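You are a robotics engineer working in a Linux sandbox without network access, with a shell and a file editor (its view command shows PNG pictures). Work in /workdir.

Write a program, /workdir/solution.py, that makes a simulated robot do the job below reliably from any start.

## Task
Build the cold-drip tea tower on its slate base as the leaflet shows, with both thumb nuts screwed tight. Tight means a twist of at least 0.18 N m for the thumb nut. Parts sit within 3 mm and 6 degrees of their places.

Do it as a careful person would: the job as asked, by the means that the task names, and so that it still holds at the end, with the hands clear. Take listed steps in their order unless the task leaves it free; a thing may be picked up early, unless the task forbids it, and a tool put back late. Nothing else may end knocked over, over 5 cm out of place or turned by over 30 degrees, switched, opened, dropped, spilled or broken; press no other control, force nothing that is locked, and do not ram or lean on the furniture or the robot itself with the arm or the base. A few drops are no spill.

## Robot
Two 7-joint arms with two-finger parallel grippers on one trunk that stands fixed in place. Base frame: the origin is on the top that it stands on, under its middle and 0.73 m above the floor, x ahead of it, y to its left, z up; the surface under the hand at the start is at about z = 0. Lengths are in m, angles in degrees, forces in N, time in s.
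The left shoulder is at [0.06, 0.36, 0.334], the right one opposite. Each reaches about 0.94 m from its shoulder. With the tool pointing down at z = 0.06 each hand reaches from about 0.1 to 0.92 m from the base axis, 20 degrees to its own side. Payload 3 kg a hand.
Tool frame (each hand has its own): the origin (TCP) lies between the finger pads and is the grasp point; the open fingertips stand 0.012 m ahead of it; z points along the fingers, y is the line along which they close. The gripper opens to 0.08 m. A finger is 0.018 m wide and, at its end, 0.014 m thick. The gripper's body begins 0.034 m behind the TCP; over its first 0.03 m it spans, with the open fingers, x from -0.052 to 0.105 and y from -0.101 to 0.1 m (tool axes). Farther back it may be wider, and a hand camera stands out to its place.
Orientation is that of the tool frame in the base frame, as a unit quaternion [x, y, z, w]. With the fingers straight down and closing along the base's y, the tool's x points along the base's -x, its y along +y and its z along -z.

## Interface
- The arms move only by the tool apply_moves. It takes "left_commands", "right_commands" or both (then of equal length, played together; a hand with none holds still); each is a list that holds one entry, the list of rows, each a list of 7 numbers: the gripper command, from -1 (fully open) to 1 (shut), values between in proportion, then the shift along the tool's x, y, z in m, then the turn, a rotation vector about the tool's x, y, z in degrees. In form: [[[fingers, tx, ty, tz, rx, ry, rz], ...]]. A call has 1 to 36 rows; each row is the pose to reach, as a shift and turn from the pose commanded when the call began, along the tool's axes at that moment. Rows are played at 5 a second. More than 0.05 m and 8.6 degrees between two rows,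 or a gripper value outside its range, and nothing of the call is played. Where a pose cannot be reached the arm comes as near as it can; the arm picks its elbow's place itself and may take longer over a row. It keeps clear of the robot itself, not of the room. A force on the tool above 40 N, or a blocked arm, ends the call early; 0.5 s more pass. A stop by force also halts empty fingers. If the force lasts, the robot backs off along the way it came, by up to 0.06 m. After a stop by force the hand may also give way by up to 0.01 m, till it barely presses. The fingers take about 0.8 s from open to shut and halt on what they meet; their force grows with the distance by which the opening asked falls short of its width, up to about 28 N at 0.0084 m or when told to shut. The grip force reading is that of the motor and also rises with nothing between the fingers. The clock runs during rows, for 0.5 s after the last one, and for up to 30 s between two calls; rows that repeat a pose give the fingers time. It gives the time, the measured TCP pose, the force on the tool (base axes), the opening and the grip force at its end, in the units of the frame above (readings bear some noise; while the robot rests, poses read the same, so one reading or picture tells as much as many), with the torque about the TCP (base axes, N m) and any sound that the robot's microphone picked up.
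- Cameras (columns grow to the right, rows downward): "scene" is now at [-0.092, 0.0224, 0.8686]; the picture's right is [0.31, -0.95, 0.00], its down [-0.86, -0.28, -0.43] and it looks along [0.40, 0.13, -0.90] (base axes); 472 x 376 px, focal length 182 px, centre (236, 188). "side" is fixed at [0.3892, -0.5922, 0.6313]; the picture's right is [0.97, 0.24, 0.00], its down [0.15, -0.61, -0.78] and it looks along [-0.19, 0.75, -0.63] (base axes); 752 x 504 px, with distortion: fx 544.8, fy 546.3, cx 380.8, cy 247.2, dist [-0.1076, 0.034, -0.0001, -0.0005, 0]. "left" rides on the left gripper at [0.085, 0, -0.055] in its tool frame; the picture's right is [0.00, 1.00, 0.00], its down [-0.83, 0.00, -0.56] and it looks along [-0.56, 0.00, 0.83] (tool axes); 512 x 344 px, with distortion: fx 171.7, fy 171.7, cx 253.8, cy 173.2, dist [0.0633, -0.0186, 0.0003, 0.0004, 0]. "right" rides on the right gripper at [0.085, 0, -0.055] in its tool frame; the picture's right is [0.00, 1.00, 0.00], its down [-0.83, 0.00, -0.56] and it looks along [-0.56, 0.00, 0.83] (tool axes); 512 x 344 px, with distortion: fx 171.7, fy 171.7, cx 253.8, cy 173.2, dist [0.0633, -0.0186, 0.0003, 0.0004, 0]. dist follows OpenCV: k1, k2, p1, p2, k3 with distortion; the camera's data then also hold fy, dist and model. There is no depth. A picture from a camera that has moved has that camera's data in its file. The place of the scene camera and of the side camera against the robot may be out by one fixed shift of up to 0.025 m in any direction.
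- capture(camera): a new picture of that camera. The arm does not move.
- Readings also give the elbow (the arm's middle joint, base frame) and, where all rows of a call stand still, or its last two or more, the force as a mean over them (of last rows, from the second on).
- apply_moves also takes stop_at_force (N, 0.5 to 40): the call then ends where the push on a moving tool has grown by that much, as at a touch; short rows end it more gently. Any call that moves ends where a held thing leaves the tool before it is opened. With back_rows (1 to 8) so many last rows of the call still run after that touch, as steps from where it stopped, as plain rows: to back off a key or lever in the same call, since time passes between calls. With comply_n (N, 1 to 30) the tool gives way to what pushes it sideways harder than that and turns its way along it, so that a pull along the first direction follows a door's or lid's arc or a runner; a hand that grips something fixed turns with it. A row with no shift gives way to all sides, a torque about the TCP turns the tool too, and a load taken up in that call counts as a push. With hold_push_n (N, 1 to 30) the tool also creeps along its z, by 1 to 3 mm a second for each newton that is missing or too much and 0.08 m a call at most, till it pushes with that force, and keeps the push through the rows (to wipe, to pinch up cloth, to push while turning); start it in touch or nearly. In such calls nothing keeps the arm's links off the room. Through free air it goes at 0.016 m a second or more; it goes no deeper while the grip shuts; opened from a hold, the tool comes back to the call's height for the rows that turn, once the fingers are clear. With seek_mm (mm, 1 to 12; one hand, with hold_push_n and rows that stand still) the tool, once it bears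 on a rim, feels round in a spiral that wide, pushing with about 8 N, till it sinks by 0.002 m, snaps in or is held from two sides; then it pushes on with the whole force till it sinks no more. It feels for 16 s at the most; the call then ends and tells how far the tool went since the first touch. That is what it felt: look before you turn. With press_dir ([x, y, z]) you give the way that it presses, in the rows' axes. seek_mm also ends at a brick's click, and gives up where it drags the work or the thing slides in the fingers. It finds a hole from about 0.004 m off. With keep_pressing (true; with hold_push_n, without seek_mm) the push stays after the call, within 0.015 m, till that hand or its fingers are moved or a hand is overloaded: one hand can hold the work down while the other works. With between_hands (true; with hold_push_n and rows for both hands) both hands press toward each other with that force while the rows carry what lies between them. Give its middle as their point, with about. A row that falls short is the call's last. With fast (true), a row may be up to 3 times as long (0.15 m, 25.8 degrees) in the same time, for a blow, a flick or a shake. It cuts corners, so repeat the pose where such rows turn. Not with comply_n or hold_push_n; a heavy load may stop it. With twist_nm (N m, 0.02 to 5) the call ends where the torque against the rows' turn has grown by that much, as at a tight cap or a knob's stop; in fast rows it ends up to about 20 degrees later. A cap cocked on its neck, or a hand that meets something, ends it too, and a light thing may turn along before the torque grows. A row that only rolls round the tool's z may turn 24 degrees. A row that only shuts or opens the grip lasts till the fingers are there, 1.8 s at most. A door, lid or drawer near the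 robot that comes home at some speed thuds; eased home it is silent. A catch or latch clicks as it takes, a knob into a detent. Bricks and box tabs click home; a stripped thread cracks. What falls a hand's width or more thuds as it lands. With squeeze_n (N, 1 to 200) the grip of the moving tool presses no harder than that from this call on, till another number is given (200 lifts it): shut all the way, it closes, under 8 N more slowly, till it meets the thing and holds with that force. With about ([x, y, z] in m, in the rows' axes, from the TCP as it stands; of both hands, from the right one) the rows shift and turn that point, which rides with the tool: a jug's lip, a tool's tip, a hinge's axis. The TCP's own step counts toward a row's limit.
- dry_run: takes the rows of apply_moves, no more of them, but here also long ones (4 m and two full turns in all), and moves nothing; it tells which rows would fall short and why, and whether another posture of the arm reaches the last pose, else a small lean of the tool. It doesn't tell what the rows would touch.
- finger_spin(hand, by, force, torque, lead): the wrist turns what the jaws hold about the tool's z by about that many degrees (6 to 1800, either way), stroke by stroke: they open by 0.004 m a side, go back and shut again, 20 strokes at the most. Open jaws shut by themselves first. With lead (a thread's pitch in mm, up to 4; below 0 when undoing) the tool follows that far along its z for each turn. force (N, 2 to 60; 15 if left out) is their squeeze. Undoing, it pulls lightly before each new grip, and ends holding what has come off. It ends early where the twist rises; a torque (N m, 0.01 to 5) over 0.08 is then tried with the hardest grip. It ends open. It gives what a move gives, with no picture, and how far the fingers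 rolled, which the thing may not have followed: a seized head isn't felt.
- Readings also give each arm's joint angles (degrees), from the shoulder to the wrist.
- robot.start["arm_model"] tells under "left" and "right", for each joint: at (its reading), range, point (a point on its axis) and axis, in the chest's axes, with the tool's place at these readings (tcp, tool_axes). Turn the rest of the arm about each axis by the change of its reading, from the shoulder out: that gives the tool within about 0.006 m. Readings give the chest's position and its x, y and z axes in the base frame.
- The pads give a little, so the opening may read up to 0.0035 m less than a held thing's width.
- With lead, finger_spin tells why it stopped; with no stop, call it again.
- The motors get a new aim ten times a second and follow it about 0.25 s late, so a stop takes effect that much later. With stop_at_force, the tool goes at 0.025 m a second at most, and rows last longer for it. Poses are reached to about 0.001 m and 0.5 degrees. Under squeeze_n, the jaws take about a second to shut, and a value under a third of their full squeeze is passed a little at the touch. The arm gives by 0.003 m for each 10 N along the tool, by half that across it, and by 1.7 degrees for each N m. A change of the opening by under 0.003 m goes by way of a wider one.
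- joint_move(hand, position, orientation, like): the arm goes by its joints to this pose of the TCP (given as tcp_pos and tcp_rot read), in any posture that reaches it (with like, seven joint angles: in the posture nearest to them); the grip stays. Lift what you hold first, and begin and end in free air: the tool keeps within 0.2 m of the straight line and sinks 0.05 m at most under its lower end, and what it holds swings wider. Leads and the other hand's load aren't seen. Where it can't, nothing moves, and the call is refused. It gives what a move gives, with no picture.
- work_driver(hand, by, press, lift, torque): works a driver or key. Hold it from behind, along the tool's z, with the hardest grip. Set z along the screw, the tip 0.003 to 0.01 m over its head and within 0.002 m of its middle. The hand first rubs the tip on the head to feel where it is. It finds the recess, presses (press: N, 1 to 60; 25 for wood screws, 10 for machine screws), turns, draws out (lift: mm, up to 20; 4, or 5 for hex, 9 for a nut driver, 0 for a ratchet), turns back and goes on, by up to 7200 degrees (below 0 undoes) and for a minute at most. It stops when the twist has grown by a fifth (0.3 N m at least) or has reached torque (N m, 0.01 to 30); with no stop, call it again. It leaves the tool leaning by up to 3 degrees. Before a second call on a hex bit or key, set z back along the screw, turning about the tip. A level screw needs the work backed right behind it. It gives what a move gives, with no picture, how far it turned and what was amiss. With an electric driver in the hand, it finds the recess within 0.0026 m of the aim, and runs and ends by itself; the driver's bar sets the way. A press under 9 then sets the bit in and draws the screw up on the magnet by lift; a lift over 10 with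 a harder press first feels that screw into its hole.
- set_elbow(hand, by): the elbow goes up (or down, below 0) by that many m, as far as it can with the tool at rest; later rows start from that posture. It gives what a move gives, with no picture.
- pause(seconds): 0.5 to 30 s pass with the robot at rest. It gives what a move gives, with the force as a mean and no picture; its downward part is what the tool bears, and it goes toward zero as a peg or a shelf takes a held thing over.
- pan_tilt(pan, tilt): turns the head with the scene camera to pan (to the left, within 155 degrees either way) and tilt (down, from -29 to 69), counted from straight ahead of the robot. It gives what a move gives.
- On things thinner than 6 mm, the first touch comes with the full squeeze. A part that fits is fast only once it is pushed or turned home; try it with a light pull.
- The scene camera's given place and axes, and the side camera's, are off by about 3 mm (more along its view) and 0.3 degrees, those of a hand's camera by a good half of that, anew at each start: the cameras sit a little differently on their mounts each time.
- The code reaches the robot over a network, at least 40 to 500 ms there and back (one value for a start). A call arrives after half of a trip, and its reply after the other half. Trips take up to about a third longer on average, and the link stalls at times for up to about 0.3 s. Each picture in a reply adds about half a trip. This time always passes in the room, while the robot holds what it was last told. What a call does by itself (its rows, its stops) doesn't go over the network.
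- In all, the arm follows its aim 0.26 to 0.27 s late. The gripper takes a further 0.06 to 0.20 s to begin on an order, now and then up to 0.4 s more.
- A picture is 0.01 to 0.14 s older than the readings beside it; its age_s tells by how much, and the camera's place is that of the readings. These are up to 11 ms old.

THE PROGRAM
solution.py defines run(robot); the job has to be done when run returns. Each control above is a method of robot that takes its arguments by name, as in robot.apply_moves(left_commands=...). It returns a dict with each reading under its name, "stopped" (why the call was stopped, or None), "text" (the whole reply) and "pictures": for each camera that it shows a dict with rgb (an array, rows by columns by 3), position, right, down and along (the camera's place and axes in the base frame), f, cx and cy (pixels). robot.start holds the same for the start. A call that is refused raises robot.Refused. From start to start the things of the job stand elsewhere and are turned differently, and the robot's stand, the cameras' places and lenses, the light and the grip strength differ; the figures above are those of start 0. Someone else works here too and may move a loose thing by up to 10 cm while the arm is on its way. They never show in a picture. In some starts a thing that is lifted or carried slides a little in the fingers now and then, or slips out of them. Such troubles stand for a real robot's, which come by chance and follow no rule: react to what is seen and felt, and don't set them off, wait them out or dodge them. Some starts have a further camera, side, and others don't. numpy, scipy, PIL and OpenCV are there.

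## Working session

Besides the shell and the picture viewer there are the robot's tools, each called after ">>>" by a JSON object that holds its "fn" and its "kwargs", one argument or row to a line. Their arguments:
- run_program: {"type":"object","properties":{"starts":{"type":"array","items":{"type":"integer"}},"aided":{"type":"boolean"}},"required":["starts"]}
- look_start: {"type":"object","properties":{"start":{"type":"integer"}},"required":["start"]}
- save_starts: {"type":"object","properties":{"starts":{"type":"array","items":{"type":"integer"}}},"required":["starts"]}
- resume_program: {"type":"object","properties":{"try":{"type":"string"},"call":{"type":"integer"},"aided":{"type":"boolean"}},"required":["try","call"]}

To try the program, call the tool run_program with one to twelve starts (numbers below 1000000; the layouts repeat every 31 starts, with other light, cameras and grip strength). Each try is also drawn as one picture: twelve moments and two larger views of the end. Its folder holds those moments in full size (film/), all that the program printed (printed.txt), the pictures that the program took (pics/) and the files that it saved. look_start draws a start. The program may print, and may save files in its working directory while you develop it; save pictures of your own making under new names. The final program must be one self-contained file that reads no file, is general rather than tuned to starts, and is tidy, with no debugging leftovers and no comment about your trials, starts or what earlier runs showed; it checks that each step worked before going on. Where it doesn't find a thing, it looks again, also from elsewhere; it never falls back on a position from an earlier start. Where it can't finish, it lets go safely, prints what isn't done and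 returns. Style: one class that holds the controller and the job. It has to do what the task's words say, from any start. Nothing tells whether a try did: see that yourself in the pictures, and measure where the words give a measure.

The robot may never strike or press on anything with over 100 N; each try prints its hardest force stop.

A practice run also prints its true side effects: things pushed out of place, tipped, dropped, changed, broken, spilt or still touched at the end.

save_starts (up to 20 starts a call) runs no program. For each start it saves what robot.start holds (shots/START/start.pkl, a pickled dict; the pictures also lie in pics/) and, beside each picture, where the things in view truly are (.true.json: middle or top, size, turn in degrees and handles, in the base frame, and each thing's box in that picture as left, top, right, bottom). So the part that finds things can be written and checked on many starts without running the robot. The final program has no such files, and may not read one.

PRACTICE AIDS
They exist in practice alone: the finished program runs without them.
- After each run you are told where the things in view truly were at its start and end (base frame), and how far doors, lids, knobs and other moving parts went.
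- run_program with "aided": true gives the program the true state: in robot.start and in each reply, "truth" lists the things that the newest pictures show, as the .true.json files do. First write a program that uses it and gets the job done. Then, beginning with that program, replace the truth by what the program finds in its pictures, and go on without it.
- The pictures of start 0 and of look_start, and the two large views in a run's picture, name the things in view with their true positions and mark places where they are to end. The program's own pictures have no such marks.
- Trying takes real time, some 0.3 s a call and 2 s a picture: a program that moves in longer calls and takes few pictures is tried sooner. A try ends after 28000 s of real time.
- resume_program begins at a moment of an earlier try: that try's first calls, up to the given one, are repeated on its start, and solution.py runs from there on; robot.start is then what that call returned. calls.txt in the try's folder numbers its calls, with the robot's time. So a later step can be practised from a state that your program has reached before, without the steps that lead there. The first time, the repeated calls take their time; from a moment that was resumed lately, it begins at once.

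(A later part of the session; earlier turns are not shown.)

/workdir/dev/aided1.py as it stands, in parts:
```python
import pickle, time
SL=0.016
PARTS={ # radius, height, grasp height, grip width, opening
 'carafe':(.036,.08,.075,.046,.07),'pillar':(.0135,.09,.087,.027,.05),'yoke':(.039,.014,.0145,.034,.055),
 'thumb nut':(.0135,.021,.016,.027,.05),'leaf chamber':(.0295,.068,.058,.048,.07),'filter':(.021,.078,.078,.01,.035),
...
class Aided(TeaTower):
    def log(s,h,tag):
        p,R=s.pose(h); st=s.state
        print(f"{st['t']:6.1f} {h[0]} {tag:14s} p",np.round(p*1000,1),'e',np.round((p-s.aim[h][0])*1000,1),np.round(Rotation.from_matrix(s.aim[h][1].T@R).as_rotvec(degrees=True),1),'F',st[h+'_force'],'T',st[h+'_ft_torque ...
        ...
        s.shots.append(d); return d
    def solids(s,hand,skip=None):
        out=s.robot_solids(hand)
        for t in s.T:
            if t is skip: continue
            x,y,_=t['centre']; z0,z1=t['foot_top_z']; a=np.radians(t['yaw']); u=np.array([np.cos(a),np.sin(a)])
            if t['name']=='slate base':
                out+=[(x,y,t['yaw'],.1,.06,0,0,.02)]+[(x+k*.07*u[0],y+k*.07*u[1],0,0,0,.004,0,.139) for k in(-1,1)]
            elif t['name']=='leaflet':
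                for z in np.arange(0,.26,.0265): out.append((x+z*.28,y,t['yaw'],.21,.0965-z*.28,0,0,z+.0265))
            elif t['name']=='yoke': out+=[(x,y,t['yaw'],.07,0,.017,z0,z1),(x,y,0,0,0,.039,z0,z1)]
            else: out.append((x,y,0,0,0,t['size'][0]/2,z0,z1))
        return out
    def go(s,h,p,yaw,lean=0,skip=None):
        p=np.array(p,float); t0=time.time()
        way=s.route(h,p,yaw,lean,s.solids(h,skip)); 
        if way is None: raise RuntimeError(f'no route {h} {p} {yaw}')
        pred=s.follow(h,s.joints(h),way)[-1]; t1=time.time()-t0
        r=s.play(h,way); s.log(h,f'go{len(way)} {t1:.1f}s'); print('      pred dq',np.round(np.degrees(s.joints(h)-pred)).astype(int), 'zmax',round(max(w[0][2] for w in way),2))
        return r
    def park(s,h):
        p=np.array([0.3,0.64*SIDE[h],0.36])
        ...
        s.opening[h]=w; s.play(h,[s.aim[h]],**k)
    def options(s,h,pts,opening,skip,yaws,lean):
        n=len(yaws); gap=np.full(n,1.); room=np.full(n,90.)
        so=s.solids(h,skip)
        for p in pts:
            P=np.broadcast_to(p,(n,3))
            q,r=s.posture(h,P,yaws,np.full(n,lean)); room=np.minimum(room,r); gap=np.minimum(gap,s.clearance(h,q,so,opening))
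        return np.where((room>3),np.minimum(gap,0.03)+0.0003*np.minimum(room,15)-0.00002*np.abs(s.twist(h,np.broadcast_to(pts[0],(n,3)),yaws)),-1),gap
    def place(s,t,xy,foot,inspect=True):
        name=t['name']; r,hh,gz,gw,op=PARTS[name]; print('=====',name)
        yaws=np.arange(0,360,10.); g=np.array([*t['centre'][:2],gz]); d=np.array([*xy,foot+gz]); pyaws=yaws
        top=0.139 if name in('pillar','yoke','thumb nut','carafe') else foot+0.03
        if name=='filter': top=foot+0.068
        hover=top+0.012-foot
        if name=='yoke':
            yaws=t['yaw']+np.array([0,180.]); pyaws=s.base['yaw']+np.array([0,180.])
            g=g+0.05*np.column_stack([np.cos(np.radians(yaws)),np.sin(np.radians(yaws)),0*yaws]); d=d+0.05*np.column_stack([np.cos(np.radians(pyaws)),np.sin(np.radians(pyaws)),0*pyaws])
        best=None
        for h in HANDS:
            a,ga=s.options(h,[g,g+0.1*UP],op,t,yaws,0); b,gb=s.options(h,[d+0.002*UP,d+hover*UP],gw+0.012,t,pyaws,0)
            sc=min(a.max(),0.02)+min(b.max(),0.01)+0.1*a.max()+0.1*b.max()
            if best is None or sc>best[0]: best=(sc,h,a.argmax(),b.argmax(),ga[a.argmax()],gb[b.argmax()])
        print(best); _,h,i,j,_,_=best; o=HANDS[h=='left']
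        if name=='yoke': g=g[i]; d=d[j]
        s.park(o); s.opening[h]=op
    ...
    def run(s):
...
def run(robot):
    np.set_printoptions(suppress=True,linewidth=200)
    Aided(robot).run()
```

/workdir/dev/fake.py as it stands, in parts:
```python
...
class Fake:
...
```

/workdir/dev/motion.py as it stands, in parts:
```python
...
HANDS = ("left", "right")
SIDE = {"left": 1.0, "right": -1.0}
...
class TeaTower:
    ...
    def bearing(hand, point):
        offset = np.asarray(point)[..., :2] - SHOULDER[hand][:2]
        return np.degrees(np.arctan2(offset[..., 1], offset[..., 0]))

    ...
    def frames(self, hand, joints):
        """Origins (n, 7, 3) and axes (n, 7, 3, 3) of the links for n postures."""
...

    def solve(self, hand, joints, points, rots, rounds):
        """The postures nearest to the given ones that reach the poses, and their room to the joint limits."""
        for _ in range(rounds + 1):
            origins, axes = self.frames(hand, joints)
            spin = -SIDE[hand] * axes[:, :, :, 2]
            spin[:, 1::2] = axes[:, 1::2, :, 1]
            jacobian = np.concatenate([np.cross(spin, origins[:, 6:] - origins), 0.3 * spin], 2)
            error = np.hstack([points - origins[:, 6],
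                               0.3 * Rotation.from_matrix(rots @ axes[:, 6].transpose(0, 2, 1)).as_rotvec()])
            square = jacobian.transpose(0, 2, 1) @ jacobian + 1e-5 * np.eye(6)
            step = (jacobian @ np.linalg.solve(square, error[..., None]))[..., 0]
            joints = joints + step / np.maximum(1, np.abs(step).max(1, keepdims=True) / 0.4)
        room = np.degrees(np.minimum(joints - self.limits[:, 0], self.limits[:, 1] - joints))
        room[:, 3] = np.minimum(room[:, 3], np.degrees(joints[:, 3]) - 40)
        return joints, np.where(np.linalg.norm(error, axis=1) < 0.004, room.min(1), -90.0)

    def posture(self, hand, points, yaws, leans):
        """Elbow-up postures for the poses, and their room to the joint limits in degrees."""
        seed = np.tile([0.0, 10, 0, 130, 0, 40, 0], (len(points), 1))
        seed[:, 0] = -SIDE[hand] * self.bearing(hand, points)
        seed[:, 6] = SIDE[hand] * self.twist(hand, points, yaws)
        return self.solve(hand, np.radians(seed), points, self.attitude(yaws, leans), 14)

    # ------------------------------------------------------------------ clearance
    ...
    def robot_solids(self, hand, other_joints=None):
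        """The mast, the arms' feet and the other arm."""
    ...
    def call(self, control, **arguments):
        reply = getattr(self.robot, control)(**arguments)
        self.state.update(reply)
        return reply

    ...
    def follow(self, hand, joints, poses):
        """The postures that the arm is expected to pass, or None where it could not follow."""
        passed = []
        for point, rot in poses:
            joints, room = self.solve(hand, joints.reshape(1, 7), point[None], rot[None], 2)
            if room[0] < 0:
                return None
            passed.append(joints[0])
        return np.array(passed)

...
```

```bash
cd /workdir; python3 - <<'EOF'
import re
s=open('dev/motion.py').read()
old=s[s.index("    def solve(self"):s.index("    def posture(self")]
new='''    def solve(self, hand, joints, points, rots, rounds):
        """The postures nearest to the given ones that reach the poses, and their room to the joint limits."""
        low, high = self.limits.T
        for _ in range(rounds + 1):
            origins, axes = self.frames(hand, joints)
            spin = -SIDE[hand] * axes[:, :, :, 2]
            spin[:, 1::2] = axes[:, 1::2, :, 1]
            jacobian = np.concatenate([np.cross(spin, origins[:, 6:] - origins), 0.3 * spin], 2)
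            error = np.hstack([points - origins[:, 6],
                               0.3 * Rotation.from_matrix(rots @ axes[:, 6].transpose(0, 2, 1)).as_rotvec()])
            for _ in range(2):
                square = jacobian.transpose(0, 2, 1) @ jacobian + 1e-5 * np.eye(6)
                step = (jacobian @ np.linalg.solve(square, error[..., None]))[..., 0]
                held = ((joints <= low) & (step < 0)) | ((joints >= high) & (step > 0))
                if not held.any():
                    break
                jacobian[held] = 0
            joints = np.clip(joints + step / np.maximum(1, np.abs(step).max(1, keepdims=True) / 0.4), low, high)
        room = np.degrees(np.minimum(joints - low, high - joints))
        room[:, 3] = np.minimum(room[:, 3], np.degrees(joints[:, 3]) - 40)
        return joints, np.where(np.linalg.norm(error, axis=1) < 0.002, room.min(1), -90.0)

'''
s=s.replace(old,new).replace("rot[None], 2)","rot[None], 3)")
open('dev/motion.py','w').write(s)
s=open('dev/aided1.py').read()
s=s.replace("'zmax',round(max(w[0][2] for w in way),2))\n","'zmax',round(max(w[0][2] for w in way),2))\n        if not r and abs(s.state[h+'_joint angles'][4])>12: s.call('set_elbow',hand=h,by=0.2); s.log(h,'elbow')\n")
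s=s.replace("""            yaws=t['yaw']+np.array([0,180.]); pyaws=s.base['yaw']+np.array([0,180.])
            g=g+0.05*np.column_stack([np.cos(np.radians(yaws)),np.sin(np.radians(yaws)),0*yaws]); d=d+0.05*np.column_stack([np.cos(np.radians(pyaws)),np.sin(np.radians(pyaws)),0*pyaws])""",
"""            yaws=t['yaw']+np.array([0,180.]); pyaws=s.base['yaw']+np.array([0,180.]); k=np.sign(np.sin(np.radians(t['yaw'])))*0+YS
            g=g+k*0.0325*np.column_stack([-np.sin(np.radians(yaws)),np.cos(np.radians(yaws)),0*yaws]); d=d+k*0.0325*np.column_stack([-np.sin(np.radians(pyaws)),np.cos(np.radians(pyaws)),0*pyaws])""")
s=s.replace("SL=0.016","SL=0.016; YS=-1").replace("'yoke':(.039,.014,.0145,.034,.055)","'yoke':(.039,.014,.0145,.015,.034)")
s=s.replace("""        self_dummy""","")
s=s.replace("    def options(s,h,pts,opening,skip,yaws,lean):\n        n=len(yaws); gap=np.full(n,1.); room=np.full(n,90.)\n        so=s.solids(h,skip)","""    def options(s,h,pts,opening,skip,yaws,lean):
        n=len(yaws); gap=np.full(n,1.); room=np.full(n,90.)
        o=HANDS[h=='left']; pp=np.array([[0.3,0.64*SIDE[o],0.36]]); pq=s.posture(o,pp,s.bearing(o,pp),np.zeros(1))[0]
        so=s.solids(h,skip,pq)""").replace("def solids(s,hand,skip=None):\n        out=s.robot_solids(hand)","def solids(s,hand,skip=None,pq=None):\n        out=s.robot_solids(hand,pq)")
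open('dev/aided1.py','w').write(s)
EOF
cat dev/motion.py dev/aided1.py > solution.py
cd tmp; for n in 4 9 16 29 11; do echo START $n; python3 - $n <<'EOF' 2>&1 | grep -E "^\(|Error|FAKE" | sed 's/np.float64//g;s/np.int64//g' | cut -c1-110 | head -20
import sys; sys.path[:0]=['/workdir','/workdir/dev']
import solution,fake
solution.run(fake.Fake(int(sys.argv[1]),solution.TeaTower))
EOF
done
```

```text
START 4
((0.0358436611608497), 'right', (7), (6), (0.031941600741500785), (0.02058978354662169))
((0.011441041414816942), 'right', (10), (5), (-0.00162909208690689), (0.003507180640495664))
((0.0321099692041923), 'left', (26), (28), (0.03604648004777152), (0.003507180640495728))
((0.033405472533978964), 'left', (0), (1), (0.015143286049824753), (0.029499999999999728))
((0.03508197587186906), 'left', (29), (30), (0.02798406002620198), (0.014499999999999985))
((-1.0881087126969402), 'left', (0), (28), (-0.0026661649450707373), (0.014499999999999943))
    if way is None: raise RuntimeError(f'no route {h} {p} {yaw}')
RuntimeError: no route left [ 0.547 -0.278  0.116] 0.0
START 9
((-0.002829895032796772), 'right', (7), (2), (-0.018286196675410205), (0.02023964671506006))
((0.032169927418773454), 'right', (6), (6), (0.04430565029092178), (0.003507180640495733))
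((-0.003868000361844347), 'left', (28), (29), (-0.01596271084307282), (0.0035071806404956968))
((0.03176004055232585), 'left', (0), (0), (0.013602454426260112), (0.02950000000000002))
((0.019030717807322038), 'right', (15), (6), (0.0035643328630919173), (0.014499999999999992))
((0.03170501223948524), 'left', (10), (29), (0.017305702023532033), (0.014499999999999978))
((0.025609473535299212), 'right', (8), (6), (0.006591506240895266), (0.04300000000000003))
((0.03168362316822101), 'left', (31), (30), (0.03974068708761236), (0.003000000000000065))
((0.035532459098774304), 'left', (30), (30), (0.06600000000000007), (0.01637724348649774))
((0.036896432594758), 'left', (32), (30), (0.04939298173732348), (0.05201666435249468))
((0.03519792712611167), 'left', (29), (30), (0.049880531095715774), (0.012999999999999907))
START 16
((-0.04029757137638976), 'right', (7), (5), (-0.05238343739241483), (0.020282435788751104))
    if way is None: raise RuntimeError(f'no route {h} {p} {yaw}')
RuntimeError: no route right [ 0.38 -0.08  0.4 ] 90.0
START 29
((-0.03564981717277145), 'right', (6), (4), (-0.0479635075468466), (0.021078869069453374))
((0.03210407244773266), 'right', (2), (6), (0.037732544750762105), (0.003507180640495669))
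((0.03217459174635404), 'right', (2), (6), (0.08389223061848139), (0.003507180640495622))
((0.004154631781032582), 'left', (0), (0), (-0.010899151965326705), (0.02949999999999995))
((0.034872717041279595), 'left', (1), (32), (0.05000000000000004), (0.014499999999999996))
((0.03532304699089649), 'right', (2), (6), (0.03602783847594494), (0.01449999999999992))
((0.03682839522954736), 'right', (3), (6), (0.03569357640756959), (0.04300000000000014))
((0.031013946965455924), 'left', (33), (31), (0.03090410178928049), (0.002999999999999982))
((0.006897420659162216), 'left', (14), (31), (-0.006624083098269604), (0.016377243486497738))
((0.03689338763345978), 'left', (28), (31), (0.056291901583363425), (0.052016664352494434))
((0.03511897403156428), 'right', (0), (6), (0.030691229956709035), (0.013000000000000185))
START 11
((0.035838319928210315), 'left', (26), (32), (0.03665239234828157), (0.020239646715060053))
((0.030746428415026537), 'right', (7), (5), (0.015727734926795245), (0.0035071806404956933))
((0.03220263503196499), 'left', (30), (30), (0.0515617521342746), (0.003507180640495643))
((0.036690830597589444), 'right', (1), (1), (0.04686176702624228), (0.029499999999999853))
((0.03433659263099119), 'left', (33), (31), (0.020134303409586638), (0.014499999999999996))
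((0.03392674138809792), 'left', (25), (30), (0.01674103176500765), (0.014499999999999985))
((0.0028570572643359985), 'right', (8), (5), (-0.014047441035221472), (0.04257451715988708))
((0.031622930007761015), 'left', (31), (30), (0.03930705078455207), (0.003000000000000065))
((0.03437328430207355), 'left', (27), (30), (0.018416074244212315), (0.01637724348649767))
((0.03688711751415387), 'left', (32), (30), (0.030073169032925985), (0.0520166643524946))
((0.03496282745784019), 'right', (35), (5), (0.060999999999999964), (0.01299999999999999))
```

>>> {"fn": "run_program", "kwargs": {
  "starts": [11],
  "aided": true
}}

```text
start 11: the program ran to its end; ended at 993 s after 312 calls; force stops 0; side effects: none; picture: runs/006_start11/film.png
truly, at the start (base frame, m): slate base middle [0.325, -0.07, 0.07], turned -90.0 degrees; carafe middle [0.197, -0.171, 0.04], turned 108.0 degrees; pillar middle [0.316, 0.272, 0.045], turned 153.0 degrees; pillar middle [0.447, -0.197, 0.045], turned -86.0 degrees; yoke middle [0.473, 0.236, 0.007], turned -93.0 degrees; leaf chamber middle [0.112, 0.127, 0.034], turned -43.0 degrees; filter middle [0.298, -0.31, 0.039], turned -72.0 degrees; drip valve middle [0.073, -0.18, 0.02], turned -21.0 degrees; water globe middle [0.484, -0.061, 0.037], turned 88.0 degrees; globe lid middle [0.4, -0.404, 0.014], turned -143.0 degrees; thumb nut middle [0.442, 0.042, 0.011], turned 64.0 degrees; thumb nut middle [0.351, -0.221, 0.011], turned 53.0 degrees; leaflet middle [0.643, -0.094, 0.133], turned -90.0 degrees
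truly, at the end (base frame, m): slate base middle [0.321, -0.069, 0.07], turned -92.0 degrees; carafe middle [0.321, -0.069, 0.06], turned 173.0 degrees; pillar middle [0.323, 0.0, 0.065], turned 131.0 degrees; pillar middle [0.318, -0.139, 0.065], turned -88.0 degrees; yoke middle [0.464, 0.199, 0.007], turned -97.0 degrees; leaf chamber middle [0.324, -0.07, 0.134], turned -75.0 degrees; filter middle [0.323, -0.069, 0.144], turned -82.0 degrees; drip valve middle [0.324, -0.069, 0.18], turned 8.0 degrees; water globe middle [0.324, -0.069, 0.227], turned 65.0 degrees; globe lid middle [0.324, -0.069, 0.271], turned -83.0 degrees; thumb nut middle [0.323, 0.001, 0.134], turned -147.0 degrees; thumb nut middle [0.319, -0.139, 0.134], turned -125.0 degrees; leaflet middle [0.643, -0.094, 0.133], turned -90.0 degrees
      p [380.    5.6 417.8] e [0.  0.6 1.3] [-0.1  0.1 -0. ] F [0.4, -0.8, 0.0] T [-0.01, 0.0, 0.01] w 0.0634 0.0 q [ 62 -31 -20 148  59  34 -91]
   >> capture None {'taken': ''}
   >> capture None {'taken': ''}
 976.5 l go26 0.1s      p [297.9 641.2 360.9] e [-2.1  1.2  0.9] [-0.   0.1  0.2] F [0.0, 0.1, 0.3] T [0.02, 0.03, 0.01] w 0.0634 0.1 q [-41 -34  -8 146  -5  67   4]
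      pred dq [ 0  0  0  0  0  0 -1] zmax 0.41
   >> set_elbow None {'left hand out of reach, approached as far as the arm can': 'row 1'}
 977.5 l elbow          p [298.8 640.6 360.7] e [-1.2  0.6  0.7] [-0.   0.1  0.2] F [0.1, -0.4, 0.3] T [0.0, -0.01, -0.02] w 0.0634 0.1 q [-41 -34  -8 146  -5  67   4]
 979.9 r go8 0.0s       p [323.6 -69.5 333.6] e [-1.4  0.5 -1. ] [ 0.2 -0.1 -0.3] F [-0.6, -0.2, 1.1] T [0.02, -0.01, 0.01] w 0.0165 27.4 q [ 20 -31  26 146  14  63 -14]
      pred dq [0 0 0 0 0 0 0] zmax 0.39
   >> set_elbow None {'right hand out of reach, approached as far as the arm can': 'row 1'}
 981.1 r elbow          p [323.4 -69.2 333. ] e [-1.6  0.8 -1.6] [ 0.2 -0.2  0.2] F [0.1, 0.1, -0.1] T [0.0, -0.02, -0.02] w 0.0165 27.1 q [ 29 -29  18 146   9  62 -10]
   >> capture None {'taken': ''}
 981.1 r cap            p [323.4 -69.2 333. ] e [-1.6  0.8 -1.6] [ 0.2 -0.2  0.2] F [0.1, 0.1, -0.1] T [0.0, -0.02, -0.02] w 0.0165 27.1 q [ 29 -29  18 146   9  62 -10]
 985.2 r enter          p [323.5 -68.9 311.7] e [-1.5  1.1 -0.9] [ 0.2 -0.2  0.2] F [-0.3, -0.6, 0.4] T [0.0, 0.01, 0.03] w 0.0165 26.9 q [ 29 -27  18 148   9  58 -10]
   >> apply_moves stopped in row 18 (right hand): the force on the tool changed by as much as was asked; the commanded pose now lies on the row's line, as far along as the tool got {'stopped in row 18 (right hand)': "the force on the tool changed by as much as was asked; the commanded pose now lies on the row's line, as far along as the tool got"}
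 989.4 r seat           p [323.2 -68.9 282.7] e [0. 0. 0.] [0. 0. 0.] F [0.0, -1.5, -0.2] T [0.03, -0.06, 0.02] w 0.0165 27.2 q [ 29 -25  19 151  10  53  -9]
   >> capture None {'taken': ''}
   FOOT 0.2557
   >> apply_moves None {'left_mean force': [0.22, -0.03, -0.05], 'right_mean force': [0.09, 0.1, 0.38]}
   >> capture None {'taken': ''}
[{'name': 'slate base', 'centre': [0.321, -0.069, 0.07], 'size': [0.2, 0.12, 0.139], 'yaw': -92.0, 'tilt': 0, 'foot_top_z': [0.0, 0.139]}, {'name': 'globe lid', 'centre': [0.324, -0.069, 0.271], 'size': [0.056, 0.056, 0.027], 'yaw': -83.0, 'tilt': 0, 'foot_top_z': [0.257, 0.284]}]
```

```bash
cd /workdir; cat > dev/pr.sh <<'EOF'
#!/bin/bash
grep -v -E "capture None|set_elbow None|apply_moves None|pause None" $1/printed.txt | sed -E "s/\{'stopped in row.*//; s/; the commanded pose now.*//; s/the force on the tool changed by as much as was asked/TOUCH/; s/  +/ /g"
EOF
chmod +x dev/pr.sh; dev/pr.sh runs/006_start11 | grep -v -E " go[0-9]| elbow| cap |pred dq" | cut -c1-330 | head -75; dev/pr.sh runs/006_start11 | grep "pred dq" | awk '{print}' | sed 's/zmax.*//' | tr -d '\n' | sed 's/pred dq//g' | cut -c1-1500
```

```text
===== carafe
(np.float64(0.035838319928210315), 'left', np.int64(26), np.int64(32), np.float64(0.03665239234828157), np.float64(0.020239646715060053))
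 11.7 l down p [ 196.7 -171.2 74.9] e [-0.3 -0.2 -0.1] [0. 0. 0.1] F [0.0, -0.6, 0.7] T [-0.02, -0.02, -0.01] w 0.0698 0.1 q [ 55 27 19 127 -18 29 -12]
 13.9 l shut p [ 197. -171.8 76. ] e [ 0. -0.8 1. ] [-0.2 0. 0.1] F [-0.6, 0.5, 3.2] T [-0.01, -0.01, 0.01] w 0.0474 27.6 q [ 55 27 19 127 -18 29 -12]
 17.1 l lift p [ 196.5 -170.9 114.6] e [-0.5 0.1 -0.4] [-0.2 0. 0.2] F [-0.4, -0.1, -1.1] T [-0.01, 0.01, 0.0] w 0.0474 26.5 q [ 53 22 22 128 -15 33 -14]
 47.5 l enter p [324.8 -70.6 203.7] e [-0.2 -0.6 -0.3] [0.1 0.1 0.1] F [0.3, 0.3, -1.6] T [0.0, -0.01, 0.02] w 0.0469 27.2 q [ 34 4 24 135 -2 41 20]
 >> apply_moves stopped in row 20 (left hand): TOUCH
 60.1 l seat p [325.1 -70.7 96.5] e [0. 0. 0.] [0. 0. 0.] F [0.4, 0.3, 0.8] T [0.02, -0.04, 0.01] w 0.0469 27.0 q [ 37 19 20 136 -13 27 28]
 FOOT 0.021500000000000005
[{'name': 'slate base', 'centre': [0.325, -0.07, 0.07], 'size': [0.2, 0.12, 0.139], 'yaw': -90.0, 'tilt': 0, 'foot_top_z': [0.0, 0.139]}, {'name': 'carafe', 'centre': [0.324, -0.071, 0.06], 'size': [0.072, 0.072, 0.08], 'yaw': 173.0, 'tilt': 0, 'foot_top_z': [0.02, 0.1]}]
===== pillar
(np.float64(0.030746428415026537), 'right', np.int64(7), np.int64(5), np.float64(0.015727734926795245), np.float64(0.0035071806404956933))
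 88.9 r down p [316. 272.7 89. ] e [0. 0.7 2. ] [-0. 0. -0.] F [0.3, 0.5, -0.3] T [-0.01, 0.0, -0.02] w 0.0501 0.1 q [63 41 6 95 -5 44 1]
 90.5 r shut p [316.1 272.7 89.2] e [0.1 0.7 2.2] [0. 0. 0.1] F [0.2, 0.1, 0.1] T [0.02, -0.02, 0.0] w 0.0261 26.9 q [63 41 6 95 -5 44 1]
 93.7 r lift p [315.9 272.3 128.3] e [-0.1 0.3 1.3] [0. 0. 0.1] F [-0.6, 0.5, 0.1] T [-0.02, 0.01, 0.01] w 0.0261 27.1 q [64 37 4 96 -3 47 0]
 124.1 r enter p [324.8 0.1 217.5] e [-0.2 0.1 1.5] [-0. 0.1 -0.3] F [0.1, 0.4, -0.4] T [0.01, 0.02, 0.04] w 0.0261 27.2 q [ 45 -7 9 146 2 42 2]
 >> apply_moves stopped in row 20 (right hand): TOUCH
 136.8 r seat p [325.3 0.8 109.3] e [0. 0. 0.] [0. 0. 0.] F [0.1, 0.6, 0.9] T [0.04, -0.04, 0.01] w 0.0261 27.2 q [ 44 9 9 147 -3 24 6]
 FOOT 0.0223
[{'name': 'slate base', 'centre': [0.325, -0.07, 0.07], 'size': [0.2, 0.12, 0.139], 'yaw': -90.0, 'tilt': 0, 'foot_top_z': [0.0, 0.139]}, {'name': 'pillar', 'centre': [0.325, 0.0, 0.065], 'size': [0.027, 0.027, 0.09], 'yaw': 133.0, 'tilt': 0, 'foot_top_z': [0.02, 0.11]}, {'name': 'pillar', 'centre': [0.447, -0.197, 0.045], 'size
===== pillar
(np.float64(0.03220263503196499), 'left', np.int64(30), np.int64(30), np.float64(0.049447992297859934), np.float64(0.003507180640495643))
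 163.4 l down p [ 447.8 -197.1 88.3] e [ 0.8 -0.1 1.3] [-0.3 -0.1 -0.3] F [0.2, 0.4, 0.4] T [0.02, 0.02, 0.04] w 0.05 0.0 q [ 38 43 20 96 -20 45 7]
 165.2 l shut p [ 448. -196.9 88.5] e [1. 0.1 1.5] [-0.4 -0.2 -0.3] F [-0.6, -0.4, 0.3] T [0.02, -0.02, 0.02] w 0.0262 27.2 q [ 38 43 20 96 -20 45 7]
 168.3 l lift p [ 447.8 -196.7 128.9] e [0.8 0.3 1.9] [-0.3 -0.1 -0.2] F [0.1, 0.4, 0.3] T [0.0, -0.04, 0.02] w 0.0262 26.6 q [ 37 39 21 96 -18 48 6]
 176.9 l enter p [ 325.3 -140.3 217.5] e [ 0.3 -0.3 1.5] [-0.3 -0.1 -0.2] F [0.5, -0.9, -0.6] T [0.01, -0.04, -0.02] w 0.0262 27.0 q [ 35 13 28 122 -9 47 8]
 >> apply_moves stopped in row 21 (left hand): TOUCH
 189.7 l seat p [ 325.7 -140.9 108.5] e [0. 0. 0.] [0. 0. 0.] F [0.4, -0.3, 0.4] T [0.01, 0.0, -0.03] w 0.0262 26.2 q [ 38 25 23 123 -18 34 15]
 FOOT 0.021500000000000005
[{'name': 'slate base', 'centre': [0.325, -0.07, 0.07], 'size': [0.2, 0.12, 0.139], 'yaw': -90.0, 'tilt': 0, 'foot_top_z': [0.0, 0.139]}, {'name': 'pillar', 'centre': [0.325, 0.0, 0.065], 'size': [0.027, 0.027, 0.09], 'yaw': 133.0, 'tilt': 0, 'foot_top_z': [0.02, 0.11]}, {'name': 'pillar', 'centre': [0.325, -0.14, 0.065], 'size'
===== yoke
(np.float64(0.03464083059758944), 'right', np.int64(1), np.int64(1), np.float64(0.04686176702624228), np.float64(0.008999999999999848))
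 219.0 r down p [504.9 236. 17.9] e [-0.6 1.7 3.4] [-0.3 -0.4 0.3] F [-0.2, -0.5, -1.3] T [0.01, 0.0, -0.01] w 0.0339 0.2 q [ 39 62 20 72 -23 50 -23]
 220.6 r shut p [505.1 235.8 18.2] e [-0.4 1.5 3.7] [-0.1 -0.4 0.4] F [0.1, -0.2, 0.3] T [0.07, -0.03, -0.01] w 0.0138 26.7 q [ 39 62 20 72 -23 50 -23]
 223.9 r lift p [505. 235.7 58. ] e [-0.5 1.4 3.5] [-0.1 -0.4 0.4] F [0.1, 0.3, -1.1] T [0.01, -0.02, 0.01] w 0.0138 27.3 q [ 38 58 21 74 -22 52 -23]
 >> apply_moves stopped in row 9 (right hand): the held thing left the tool; the commanded pose is now the measured one 
 250.7 r enter p [357. -69.4 142.5] e [-0.5 0.6 -1. ] [-0.1 0.2 -0.1] F [0.5, 0.1, -0.4] T [-0.02, 0.02, 0.0] w 0.0 21.4 q [ 14 -1 31 153 1 28 -46]
 >> apply_moves stopped in row 17 (right hand): TOUCH
 254.8 r seat p [356.8 -69.7 112.3] e [0. 0. 0.] [0. 0. 0.] F [0.4, 0.3, 1.2] T [-0.03, 0.02, 0.01] w 0.0 21.3 q [ 14 5 29 153 -6 23 -41]
 FOOT 0.0978
[{'name': 'slate base', 'centre': [0.325, -0.07, 0.07], 'size': [0.2, 0.12, 0.139], 'yaw': -90.0, 'tilt': 0, 'foot_top_z': [0.0, 0.139]}, {'name': 'yoke', 'centre': [0.464, 0.199, 0.007], 'size': [0.174, 0.078, 0.014], 'yaw': -97.0, 'tilt': 0, 'foot_top_z': [0.0, 0.014]}]
===== thumb nut
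(np.float64(0.0343311638413112), 'left', np.int64(33), np.int64(30), np.float64(0.020134303409586638), np.float64(0.014499999999999905))
 276.0 l down p [439. 37.8 16.3] e [-3. -4.2 0.3] [0.3 0.2 0.3] F [-1.0, 0.1, -0.4] T [0.0, 0.02, 0.06] w 0.0502 0.0 q [ 28 30 10 135 -15 17 21]
 277.6 l shut p [439.2 37.7 16.1] e [-2.8 -4.3 0.1] [0.3 0.2 0.3] F [0.4, 0.0, 0.2] T [0.01, -0.01, -0.03] w 0.0266 26.7 q [ 28 30 10 135 -15 17 21]
 280.9 l lift p [439. 38.8 56.2] e [-3. -3.2 0.2] [0.3 0.2 0.3] F [0.0, -0.2, -1.2] T [-0.04, -0.04, -0.02] w 0.0266 27.0 q [ 26 23 12 137 -13 21 19]
 >> apply_moves stopped in row 11 (left hand): TOUCH
 312.9 l enter p [322.5 -3.4 155. ] e [0. 0. 0.] [0. 0. 0.] F [-0.2, -0.9, 0.0] T [0.03, 0.01, 0.01] w 0.0266 26.6 q [ 30 2 24 148 -1 31 -6]
 FOOT 0.139
 >> finger_spin None {'left_mean force': [0.19, 0.1, 0.13], 'right_mean force': [-0.03, 0.14, 0.11], 'fingers rolled': 1080.0, 'strokes': 7}
int angles: [23.3, 1.9, 30.2, 147.4, -1.4, 31.6, -186.2]
left_elbow: [0.1199, 0.29, 0.6445]
right_tcp_pos: [0.2989, -0.6409, 0.3572]
right_tcp_rot: [0.419, 0.908, 0.0, 0.001]
right_force: [-0.2, 0.4, 0.2]
right_mean force: [-0.03, 0.14, 0.11]
right_ft_torque: [0.03, 0.01, 0.0]
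right_grip_width: 0.0291
right_gripper_force: 0.0
right_joint angles: [-48.4, -33.2, -1.1, 147.0, -0.6, 66.1, 0.5]
right_elbow: [-0.0093, -0.2823, 0.6444]
chest position: [0.0001, 0.0002, 0.3341]
chest axes: [[1.0, 0.0, 0.0], [0.0, 1.0, 0.0], [0.0, 0.0, 1.0]]
head pan, tilt: [-1.3, 66.9]
fingers rolled: 1080.0
strokes: 7
 377.4 l spin p [323.1 0.8 152.4] e [0. 0. 0.] [0. 0. 0.] F [-0.6, -0.5, 0.7] T [0.01, 0.03, 0.02] w 0.0419 0.1 q [ 23 2 30 147 -1 32 -186]
 >> finger_spin None {'left_mean force': [0.14, -0.02, -0.08], 'right_mean force': [0.01, -0.14, -0.15], 'fingers rolled': 900.0, 'strokes': 6}
 angles: [21.2, 2.6, 32.3, 147.4, -3.3, 31.0, -185.2]
left_elbow: [0.1232, 0.2896, 0.6469]
right_tcp_pos: [0.2989, -0.6409, 0.3572]
right_tcp_rot: [0.419, 0.908, 0.0, 0.001]
right_force: [0.7, -0.1, 0.9]
right_mean force: [0.01, -0.14, -0.15]
right_ft_torque: [0.0, 0.03, -0.04]
  [0 0 0 0 0 0 0]   [-1 0 1 0 -1 0 0]   [ 2 0 -2 0 -1 0 1]   [-1 1 1 0 1 1 -1]   [-2 0 2 0 1 1 0]   [0 0 0 0 0 0 0]   [0 0 0 0 0 0 0]   [ 0 -1 0 0 0 0 0]   [ 1 0 -1 0 1 0 0]   [0 0 0 0 0 0 0]   [ 1 -1 -1 0 -1 -1 1]   [-1 0 1 0 0 0 0]   [-1 -1 0 0 0 0 0]   [-1 0 1 0 0 0 -1]   [-1 0 0 0 0 0 0]   [ 1 0 -1 0 0 0 0]   [ 1 0 -1 0 0 0 0]   [0 1 0 0 0 0 0]   [ 0 -1 -1 0 1 0 0]   [ 13 58 2 -29 -28 -24 31]   [-21 -6 5 0 -23 0 28]   [-29 -12 13 -4 -41 4 50]   [0 0 0 0 0 0 0]   [ 1 0 -1 0 -1 0 1]   [-1 0 0 0 0 -1 -1]   [1 0 0 0 1 0 0]   [0 0 0 0 0 0 0]   [-1 0 0 0 0 0 0]   [-1 0 0 0 0 0 0]   [ 0 0 -1 0 0 -1 0]   [1 0 0 0 1 0 0]   [ 1 0 -1 0 1 0 -1]   [-2 0 2 0 -1 0 1]   [0 0 0 0 0 0 0]   [ 1 0 -1 0 -1 0 0]   [ 1 0 -1 0 -1 0 1]   [ 1 0 -1 0 0 0 0]   [0 0 0 0 0 0 0]   [0 0 0 0 0 0 0]   [ 0 1 0 0 -1 0 1]   [0 0 0 1 0 0 0]   [ 0 0 -1 0 1 -1 0]   [ 1 0 -1 0 0 0 1]   [ 2 -1 -1 0 -2 -1 1]   [-2 0 1 0 0 0 0]   [0 0 0 0 0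 0 0]   [ 1 0 -1 0 0 0 0]   [ 1 0 -1 0 0 0 0]   [ 2 0 -1 0 -1 0 1]   [ 1 0 0 0 0 -1 0]   [-1 0 1 1 1 0 0]   [ 1 0 0 0 -1 0 1]   [0 0 0 0 0 0 0]   [ 2 0 -2 0 0 0 0]   [ 1 0 0 0 0 -1 0]   [ 0 0 -1 1 0 0 0]   [ 1 0 -1 0 0 0 0]   [0 0 0 0 0 0 0]   [ 2 0 -2 0 0 -1 0]   [0 0 0 0 0 0 0]   [-1 0 1 0 0 1 0]   [ 0 0 0 0 0 0 -1]   [0 0 0 0 0 0 0] 
```

View /workdir/runs/006_start11/film.png

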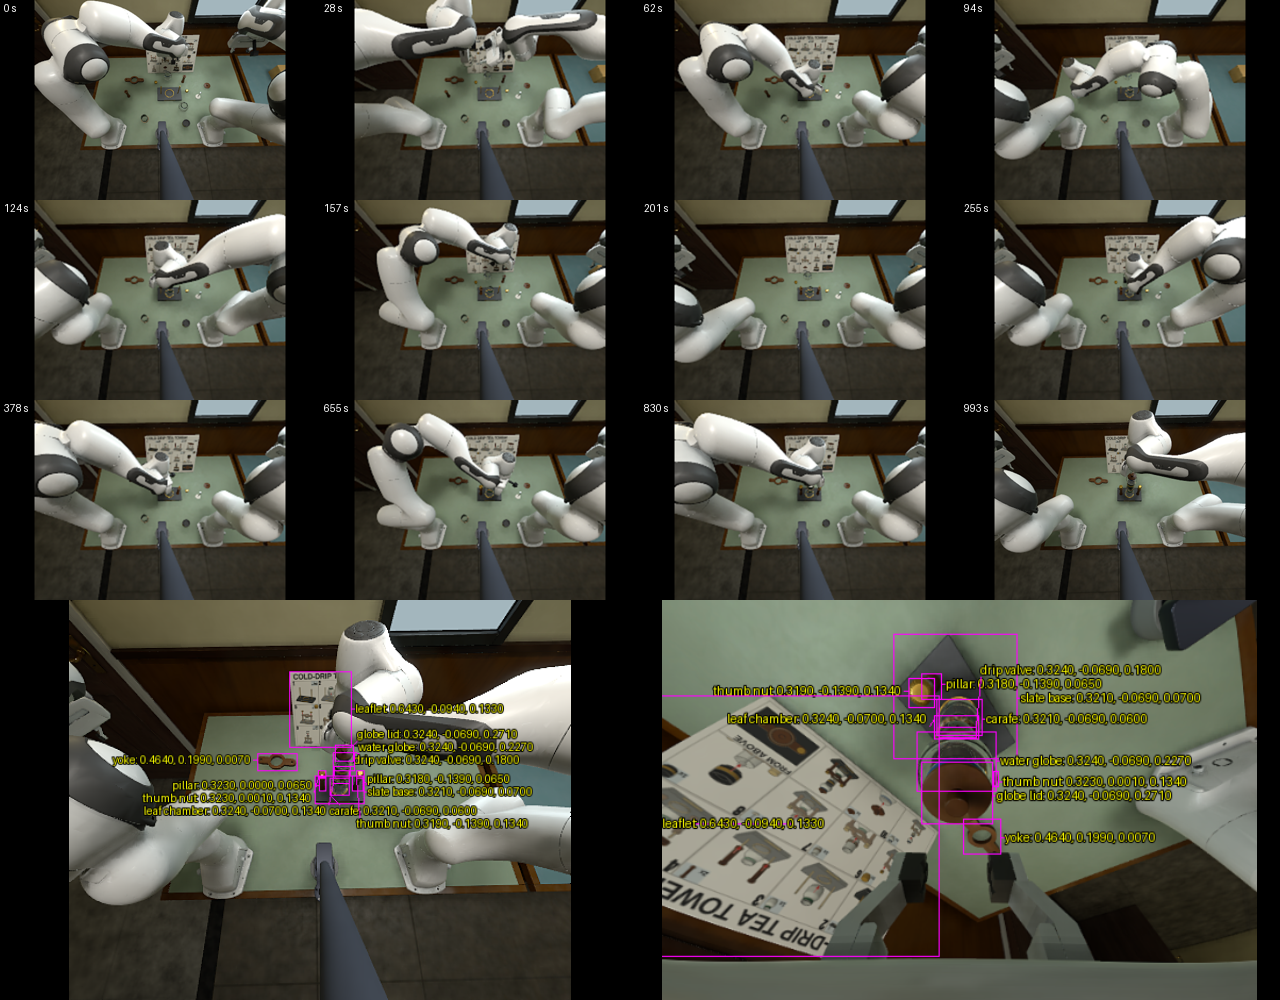

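```bash
cd /workdir; dev/pr.sh runs/006_start11 | grep -E "=====|spin|enter|seat|FOOT|shut| lift|^\[\{" | tail -n +31 | sed -E "s/'size': \[[^]]*\], //g; s/'(left|right)_mean force': \[[^]]*\], //g; s/ q \[.*//" | cut -c1-260; dev/pr.sh runs/006_start11 | sed -n '/===== yoke/,/FOOT/p' | cut -c1-150 | head -22; python3 - <<'EOF'
import pickle,cv2,numpy as np
S=pickle.load(open('runs/006_start11/shots.pkl','rb'))
ims=[]
for s in S:
    if s['tag'].endswith(('side','under')) and not s['tag'].startswith('yoke'):
        im=cv2.resize(np.clip(s['rgb'][::-1,::-1,::-1][20:260,176:336]*1.4,0,255).astype(np.uint8),None,fx=1.6,fy=1.6,interpolation=cv2.INTER_CUBIC); cv2.putText(im,s['tag'],(3,15),0,0.5,(0,255,255)); ims.append(im)
cv2.imwrite('tmp/a.png',np.vstack([np.hstack(ims[0::2]),np.hstack(ims[1::2])]))
EOF
```

```text
 280.9 l lift p [439. 38.8 56.2] e [-3. -3.2 0.2] [0.3 0.2 0.3] F [0.0, -0.2, -1.2] T [-0.04, -0.04, -0.02] w 0.0266 27.0
 312.9 l enter p [322.5 -3.4 155. ] e [0. 0. 0.] [0. 0. 0.] F [-0.2, -0.9, 0.0] T [0.03, 0.01, 0.01] w 0.0266 26.6
 FOOT 0.139
 >> finger_spin None {'fingers rolled': 1080.0, 'strokes': 7}
 377.4 l spin p [323.1 0.8 152.4] e [0. 0. 0.] [0. 0. 0.] F [-0.6, -0.5, 0.7] T [0.01, 0.03, 0.02] w 0.0419 0.1
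 >> finger_spin None {'fingers rolled': 900.0, 'strokes': 6}
 439.8 l spin p [323.4 0.2 149.3] e [0. 0. 0.] [0. 0. 0.] F [0.3, 0.1, -0.3] T [0.01, -0.03, -0.02] w 0.0409 0.1
 >> finger_spin None {'fingers rolled': 702.0, 'strokes': 6}
 503.6 l spin p [323. 1.6 148. ] e [0. 0. 0.] [0. 0. 0.] F [-0.1, 0.1, -0.3] T [0.01, 0.01, 0.02] w 0.0402 0.2
[{'name': 'slate base', 'centre': [0.324, -0.068, 0.07], 'yaw': -90.0, 'tilt': 0, 'foot_top_z': [0.0, 0.139]}, {'name': 'thumb nut', 'centre': [0.323, 0.002, 0.134], 'yaw': -145.0, 'tilt': 0, 'foot_top_z': [0.124, 0.145]}, {'name': 'thumb nut', 'centre': [0.35
===== thumb nut
 516.7 l shut p [ 350.7 -221.1 15.3] e [-0.3 -0.1 -0.7] [0.2 0.1 0.1] F [0.1, 0.1, -0.5] T [0.01, 0.0, 0.0] w 0.026 26.4
 519.9 l lift p [ 350.9 -221.1 55.2] e [-0.1 -0.1 -0.8] [0.2 0.1 0.1] F [0.3, -0.1, -0.3] T [0.01, 0.0, 0.01] w 0.026 27.4
 527.8 l enter p [ 325. -140.1 153.6] e [0. 0. 0.] [0. 0. 0.] F [0.0, 0.4, -0.2] T [0.0, 0.03, -0.03] w 0.026 27.4
 FOOT 0.1376
 >> finger_spin None {'fingers rolled': 1130.0, 'strokes': 7}
 593.0 l spin p [ 322.7 -138.5 150.1] e [0. 0. 0.] [0. 0. 0.] F [-0.6, -0.2, -0.3] T [0.0, -0.02, 0.0] w 0.041 0.1
 >> finger_spin None {'fingers rolled': 900.0, 'strokes': 6}
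 655.3 l spin p [ 321.3 -139. 148.4] e [0. 0. 0.] [0. 0. 0.] F [0.2, 0.0, -0.6] T [-0.02, 0.0, -0.02] w 0.041 0.1
 >> finger_spin the twist at the wrist rose to the torque asked for {'fingers rolled': 426.0, 'strokes': 5}
 702.6 l spin p [ 319.6 -139.1 147.4] e [0. 0. 0.] [0. 0. 0.] F [0.4, 0.4, 0.2] T [-0.01, 0.04, -0.01] w 0.0404 0.1
[{'name': 'slate base', 'centre': [0.321, -0.069, 0.07], 'yaw': -92.0, 'tilt': 0, 'foot_top_z': [0.0, 0.139]}, {'name': 'thumb nut', 'centre': [0.323, 0.001, 0.134], 'yaw': -147.0, 'tilt': 0, 'foot_top_z': [0.124, 0.145]}, {'name': 'thumb nut', 'centre': [0.31
===== leaf chamber
 731.4 r shut p [113.5 126.6 54.8] e [ 1.5 -0.4 -3.2] [-0. -0.2 0.3] F [-0.4, 0.0, 0.0] T [-0.02, 0.01, -0.01] w 0.0488 27.2
 734.7 r lift p [113.6 126.5 94.2] e [ 1.6 -0.5 -3.8] [-0. -0.2 0.3] F [0.2, 0.1, -1.3] T [-0.02, 0.0, -0.02] w 0.0488 27.6
 764.1 r enter p [326.2 -70.4 175.2] e [ 1.2 -0.4 -2.8] [0.1 0.2 0.1] F [-0.1, 0.3, -0.5] T [0.0, 0.05, 0.01] w 0.0488 26.5
 767.3 r seat p [326.1 -70.9 154.9] e [0. 0. 0.] [0. 0. 0.] F [-0.1, -0.3, 1.0] T [0.01, 0.01, 0.0] w 0.0488 27.2
 FOOT 0.09690000000000001
[{'name': 'slate base', 'centre': [0.321, -0.069, 0.07], 'yaw': -92.0, 'tilt': 0, 'foot_top_z': [0.0, 0.139]}, {'name': 'leaf chamber', 'centre': [0.326, -0.071, 0.134], 'yaw': -74.0, 'tilt': 0, 'foot_top_z': [0.1, 0.168]}]
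===== filter
 794.0 l shut p [ 298.2 -310.9 79.6] e [ 0.2 -0.9 1.6] [ 0.4 -0.2 -0.2] F [0.1, -0.1, -0.4] T [-0.03, 0.0, 0.0] w 0.0126 26.8
 797.3 l lift p [ 298.3 -310.6 119.3] e [ 0.3 -0.6 1.3] [ 0.1 -0. -0.2] F [-0.4, -0.4, -0.4] T [-0.01, 0.02, 0.0] w 0.0126 27.1
 830.0 l enter p [325.1 -69.9 236.7] e [0.1 0.1 0.8] [ 0.4 -0.2 0.1] F [0.1, -0.2, 0.1] T [0.0, -0.02, 0.0] w 0.0126 26.6
 836.3 l seat p [324.3 -70.3 184.6] e [0. 0. 0.] [0. 0. 0.] F [-0.2, -0.4, 0.9] T [0.02, 0.0, 0.03] w 0.0126 27.2
 FOOT 0.10659999999999999
[{'name': 'slate base', 'centre': [0.321, -0.069, 0.07], 'yaw': -92.0, 'tilt': 0, 'foot_top_z': [0.0, 0.139]}, {'name': 'filter', 'centre': [0.323, -0.07, 0.144], 'yaw': -82.0, 'tilt': 0, 'foot_top_z': [0.105, 0.183]}]
===== drip valve
 852.3 l shut p [ 73.8 -180.3 31. ] e [ 0.8 -0.3 -1. ] [-0.2 0.3 -0.4] F [-0.5, 0.7, 0.3] T [-0.03, 0.03, 0.02] w 0.0537 26.7
 855.5 l lift p [ 73.9 -180.5 71.5] e [ 0.9 -0.5 -0.5] [-0.2 0.3 -0.4] F [0.2, -0.5, -0.9] T [0.0, 0.02, -0.01] w 0.0537 27.1
 885.3 l enter p [325.4 -69.9 209. ] e [0.4 0.1 0.1] [-0.2 0.3 -0.1] F [-0.3, -1.1, 0.4] T [0.01, -0.01, -0.01] w 0.0537 27.2
 888.3 l seat p [325.4 -70.2 191. ] e [0. 0. 0.] [0. 0. 0.] F [0.5, -0.4, 0.4] T [-0.03, 0.02, -0.03] w 0.0537 26.7
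 FOOT 0.159
[{'name': 'slate base', 'centre': [0.321, -0.069, 0.07], 'yaw': -92.0, 'tilt': 0, 'foot_top_z': [0.0, 0.139]}, {'name': 'drip valve', 'centre': [0.325, -0.07, 0.18], 'yaw': 9.0, 'tilt': 0, 'foot_top_z': [0.16, 0.2]}]
===== water globe
 900.0 l shut p [485.7 -61.5 74.6] e [ 1.7 -0.5 5.6] [ 0.1 -0.5 -0.2] F [1.7, -0.5, 8.9] T [0.1, -0.1, -0.03] w 0.0509 27.1
 903.2 l lift p [483.6 -60.8 109.1] e [-0.4 0.2 0.1] [ 0.3 -0.2 -0.2] F [-0.1, -0.7, -0.5] T [0.05, 0.0, 0.01] w 0.0509 26.8
 929.1 l enter p [325.7 -69.2 279.7] e [ 0.7 0.8 -0.3] [ 0.1 -0.1 -0.1] F [0.0, 0.5, -0.6] T [0.01, 0.0, 0.02] w 0.0509 27.1
 932.0 l seat p [325.7 -70.5 264.6] e [0. 0. 0.] [0. 0. 0.] F [0.9, -0.2, 0.1] T [-0.11, -0.07, 0.02] w 0.0509 26.6
 FOOT 0.1956
[{'name': 'slate base', 'centre': [0.321, -0.069, 0.07], 'yaw': -92.0, 'tilt': 0, 'foot_top_z': [0.0, 0.139]}, {'name': 'water globe', 'centre': [0.324, -0.07, 0.227], 'yaw': 65.0, 'tilt': 0, 'foot_top_z': [0.19, 0.264]}]
===== globe lid
 952.3 r shut p [ 399.4 -402.7 25.8] e [-0.6 1.3 -1.2] [-0.2 -0.1 0.1] F [-0.3, -0.7, 0.5] T [-0.04, -0.02, 0.03] w 0.0165 27.1
 955.5 r lift p [ 399.6 -402.5 65.4] e [-0.4 1.5 -1.6] [-0.2 -0.1 0.1] F [-0.2, 0.1, 0.4] T [-0.01, 0.04, -0.04] w 0.0165 26.9
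 985.2 r enter p [323.5 -68.9 311.7] e [-1.5 1.1 -0.9] [ 0.2 -0.2 0.2] F [-0.3, -0.6, 0.4] T [0.0, 0.01, 0.03] w 0.0165 26.9
 989.4 r seat p [323.2 -68.9 282.7] e [0. 0. 0.] [0. 0. 0.] F [0.0, -1.5, -0.2] T [0.03, -0.06, 0.02] w 0.0165 27.2
 FOOT 0.2557
[{'name': 'slate base', 'centre': [0.321, -0.069, 0.07], 'yaw': -92.0, 'tilt': 0, 'foot_top_z': [0.0, 0.139]}, {'name': 'globe lid', 'centre': [0.324, -0.069, 0.271], 'yaw': -83.0, 'tilt': 0, 'foot_top_z': [0.257, 0.284]}]
===== yoke
(np.float64(0.03464083059758944), 'right', np.int64(1), np.int64(1), np.float64(0.04686176702624228), np.float64(0.008999999999999848))
 201.2 l go36 0.2s p [300. 641.1 357.8] e [ 0. 1.1 -2.2] [ 0.1 0.4 -0.1] F [0.5, -0.7, 0.3] T [0.03, 0.05, 0.02] w 0.041 0.1 q [-28 -35 -19 146 -11 68
 pred dq [0 1 0 0 0 0 0] zmax 0.36
 202.6 l elbow p [300.1 641.2 357.7] e [ 0.1 1.2 -2.3] [ 0. 0.5 -0.1] F [0.0, -0.7, 0.6] T [0.0, 0.0, 0.02] w 0.041 0.1 q [-40 -33 -8 146 -5 67 4]
 214.1 r go48 0.5s p [504.9 234.8 118.9] e [-0.6 0.5 4.4] [-0.1 -0.4 0.3] F [0.2, 0.0, 0.0] T [0.01, 0.01, 0.02] w 0.0339 0.1 q [ 34 53 27 75 -25 57 -
 pred dq [ 0 -1 -1 0 1 0 0] zmax 0.36
 215.3 r elbow p [505.1 234.3 118.9] e [-0.4 0. 4.4] [-0.1 -0.4 0.4] F [-0.8, 0.2, -0.8] T [0.02, -0.01, 0.02] w 0.0339 0.2 q [ 37 52 22 76 -21 56 -24
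 215.3 r cap p [505.1 234.3 118.9] e [-0.4 0. 4.4] [-0.1 -0.4 0.4] F [-0.8, 0.2, -0.8] T [0.02, -0.01, 0.02] w 0.0339 0.2 q [ 37 52 22 76 -21 56 -24]
 219.0 r down p [504.9 236. 17.9] e [-0.6 1.7 3.4] [-0.3 -0.4 0.3] F [-0.2, -0.5, -1.3] T [0.01, 0.0, -0.01] w 0.0339 0.2 q [ 39 62 20 72 -23 50 -23]
 219.0 r cap p [504.9 236. 17.9] e [-0.6 1.7 3.4] [-0.3 -0.4 0.3] F [-0.2, -0.5, -1.3] T [0.01, 0.0, -0.01] w 0.0339 0.2 q [ 39 62 20 72 -23 50 -23]
 220.6 r shut p [505.1 235.8 18.2] e [-0.4 1.5 3.7] [-0.1 -0.4 0.4] F [0.1, -0.2, 0.3] T [0.07, -0.03, -0.01] w 0.0138 26.7 q [ 39 62 20 72 -23 50 -23
 223.9 r lift p [505. 235.7 58. ] e [-0.5 1.4 3.5] [-0.1 -0.4 0.4] F [0.1, 0.3, -1.1] T [0.01, -0.02, 0.01] w 0.0138 27.3 q [ 38 58 21 74 -22 52 -23]
 >> apply_moves stopped in row 9 (right hand): the held thing left the tool; the commanded pose is now the measured one 
 226.7 r go23 0.1s p [480. 136.9 158.4] e [0. 0. 0.] [0. 0. 0.] F [0.0, -0.9, 0.4] T [-0.02, 0.02, 0.02] w 0.0 21.5 q [ 27 32 25 104 -18 47 -27]
 pred dq [ 13 58 2 -29 -28 -24 31] zmax 0.4
 232.6 l go33 0.2s p [456.6 131.3 461. ] e [0. 0. 0.] [0. 0. 0.] F [0.3, 0.2, 0.9] T [0.03, 0.01, 0.0] w 0.041 0.0 q [ 31 -36 -6 146 40 39 -65]
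 pred dq [-21 -6 5 0 -23 0 28] zmax 0.46
 233.8 l go7 0.0s p [456.7 131.7 461. ] e [0. 0. 0.] [0. 0. 0.] F [0.1, -0.3, 0.4] T [-0.01, -0.01, -0.02] w 0.041 0.0 q [ 31 -36 -6 146 41 39 -65]
 pred dq [-29 -12 13 -4 -41 4 50] zmax 0.45
 241.6 l go31 0.5s p [300.3 638.2 357.7] e [ 0.3 -1.8 -2.3] [0.1 0.4 0.2] F [0.3, -0.5, -0.1] T [-0.01, 0.04, -0.01] w 0.041 0.1 q [-48 -33 -1 147 0 6
 pred dq [0 0 0 0 0 0 0] zmax 0.46
```

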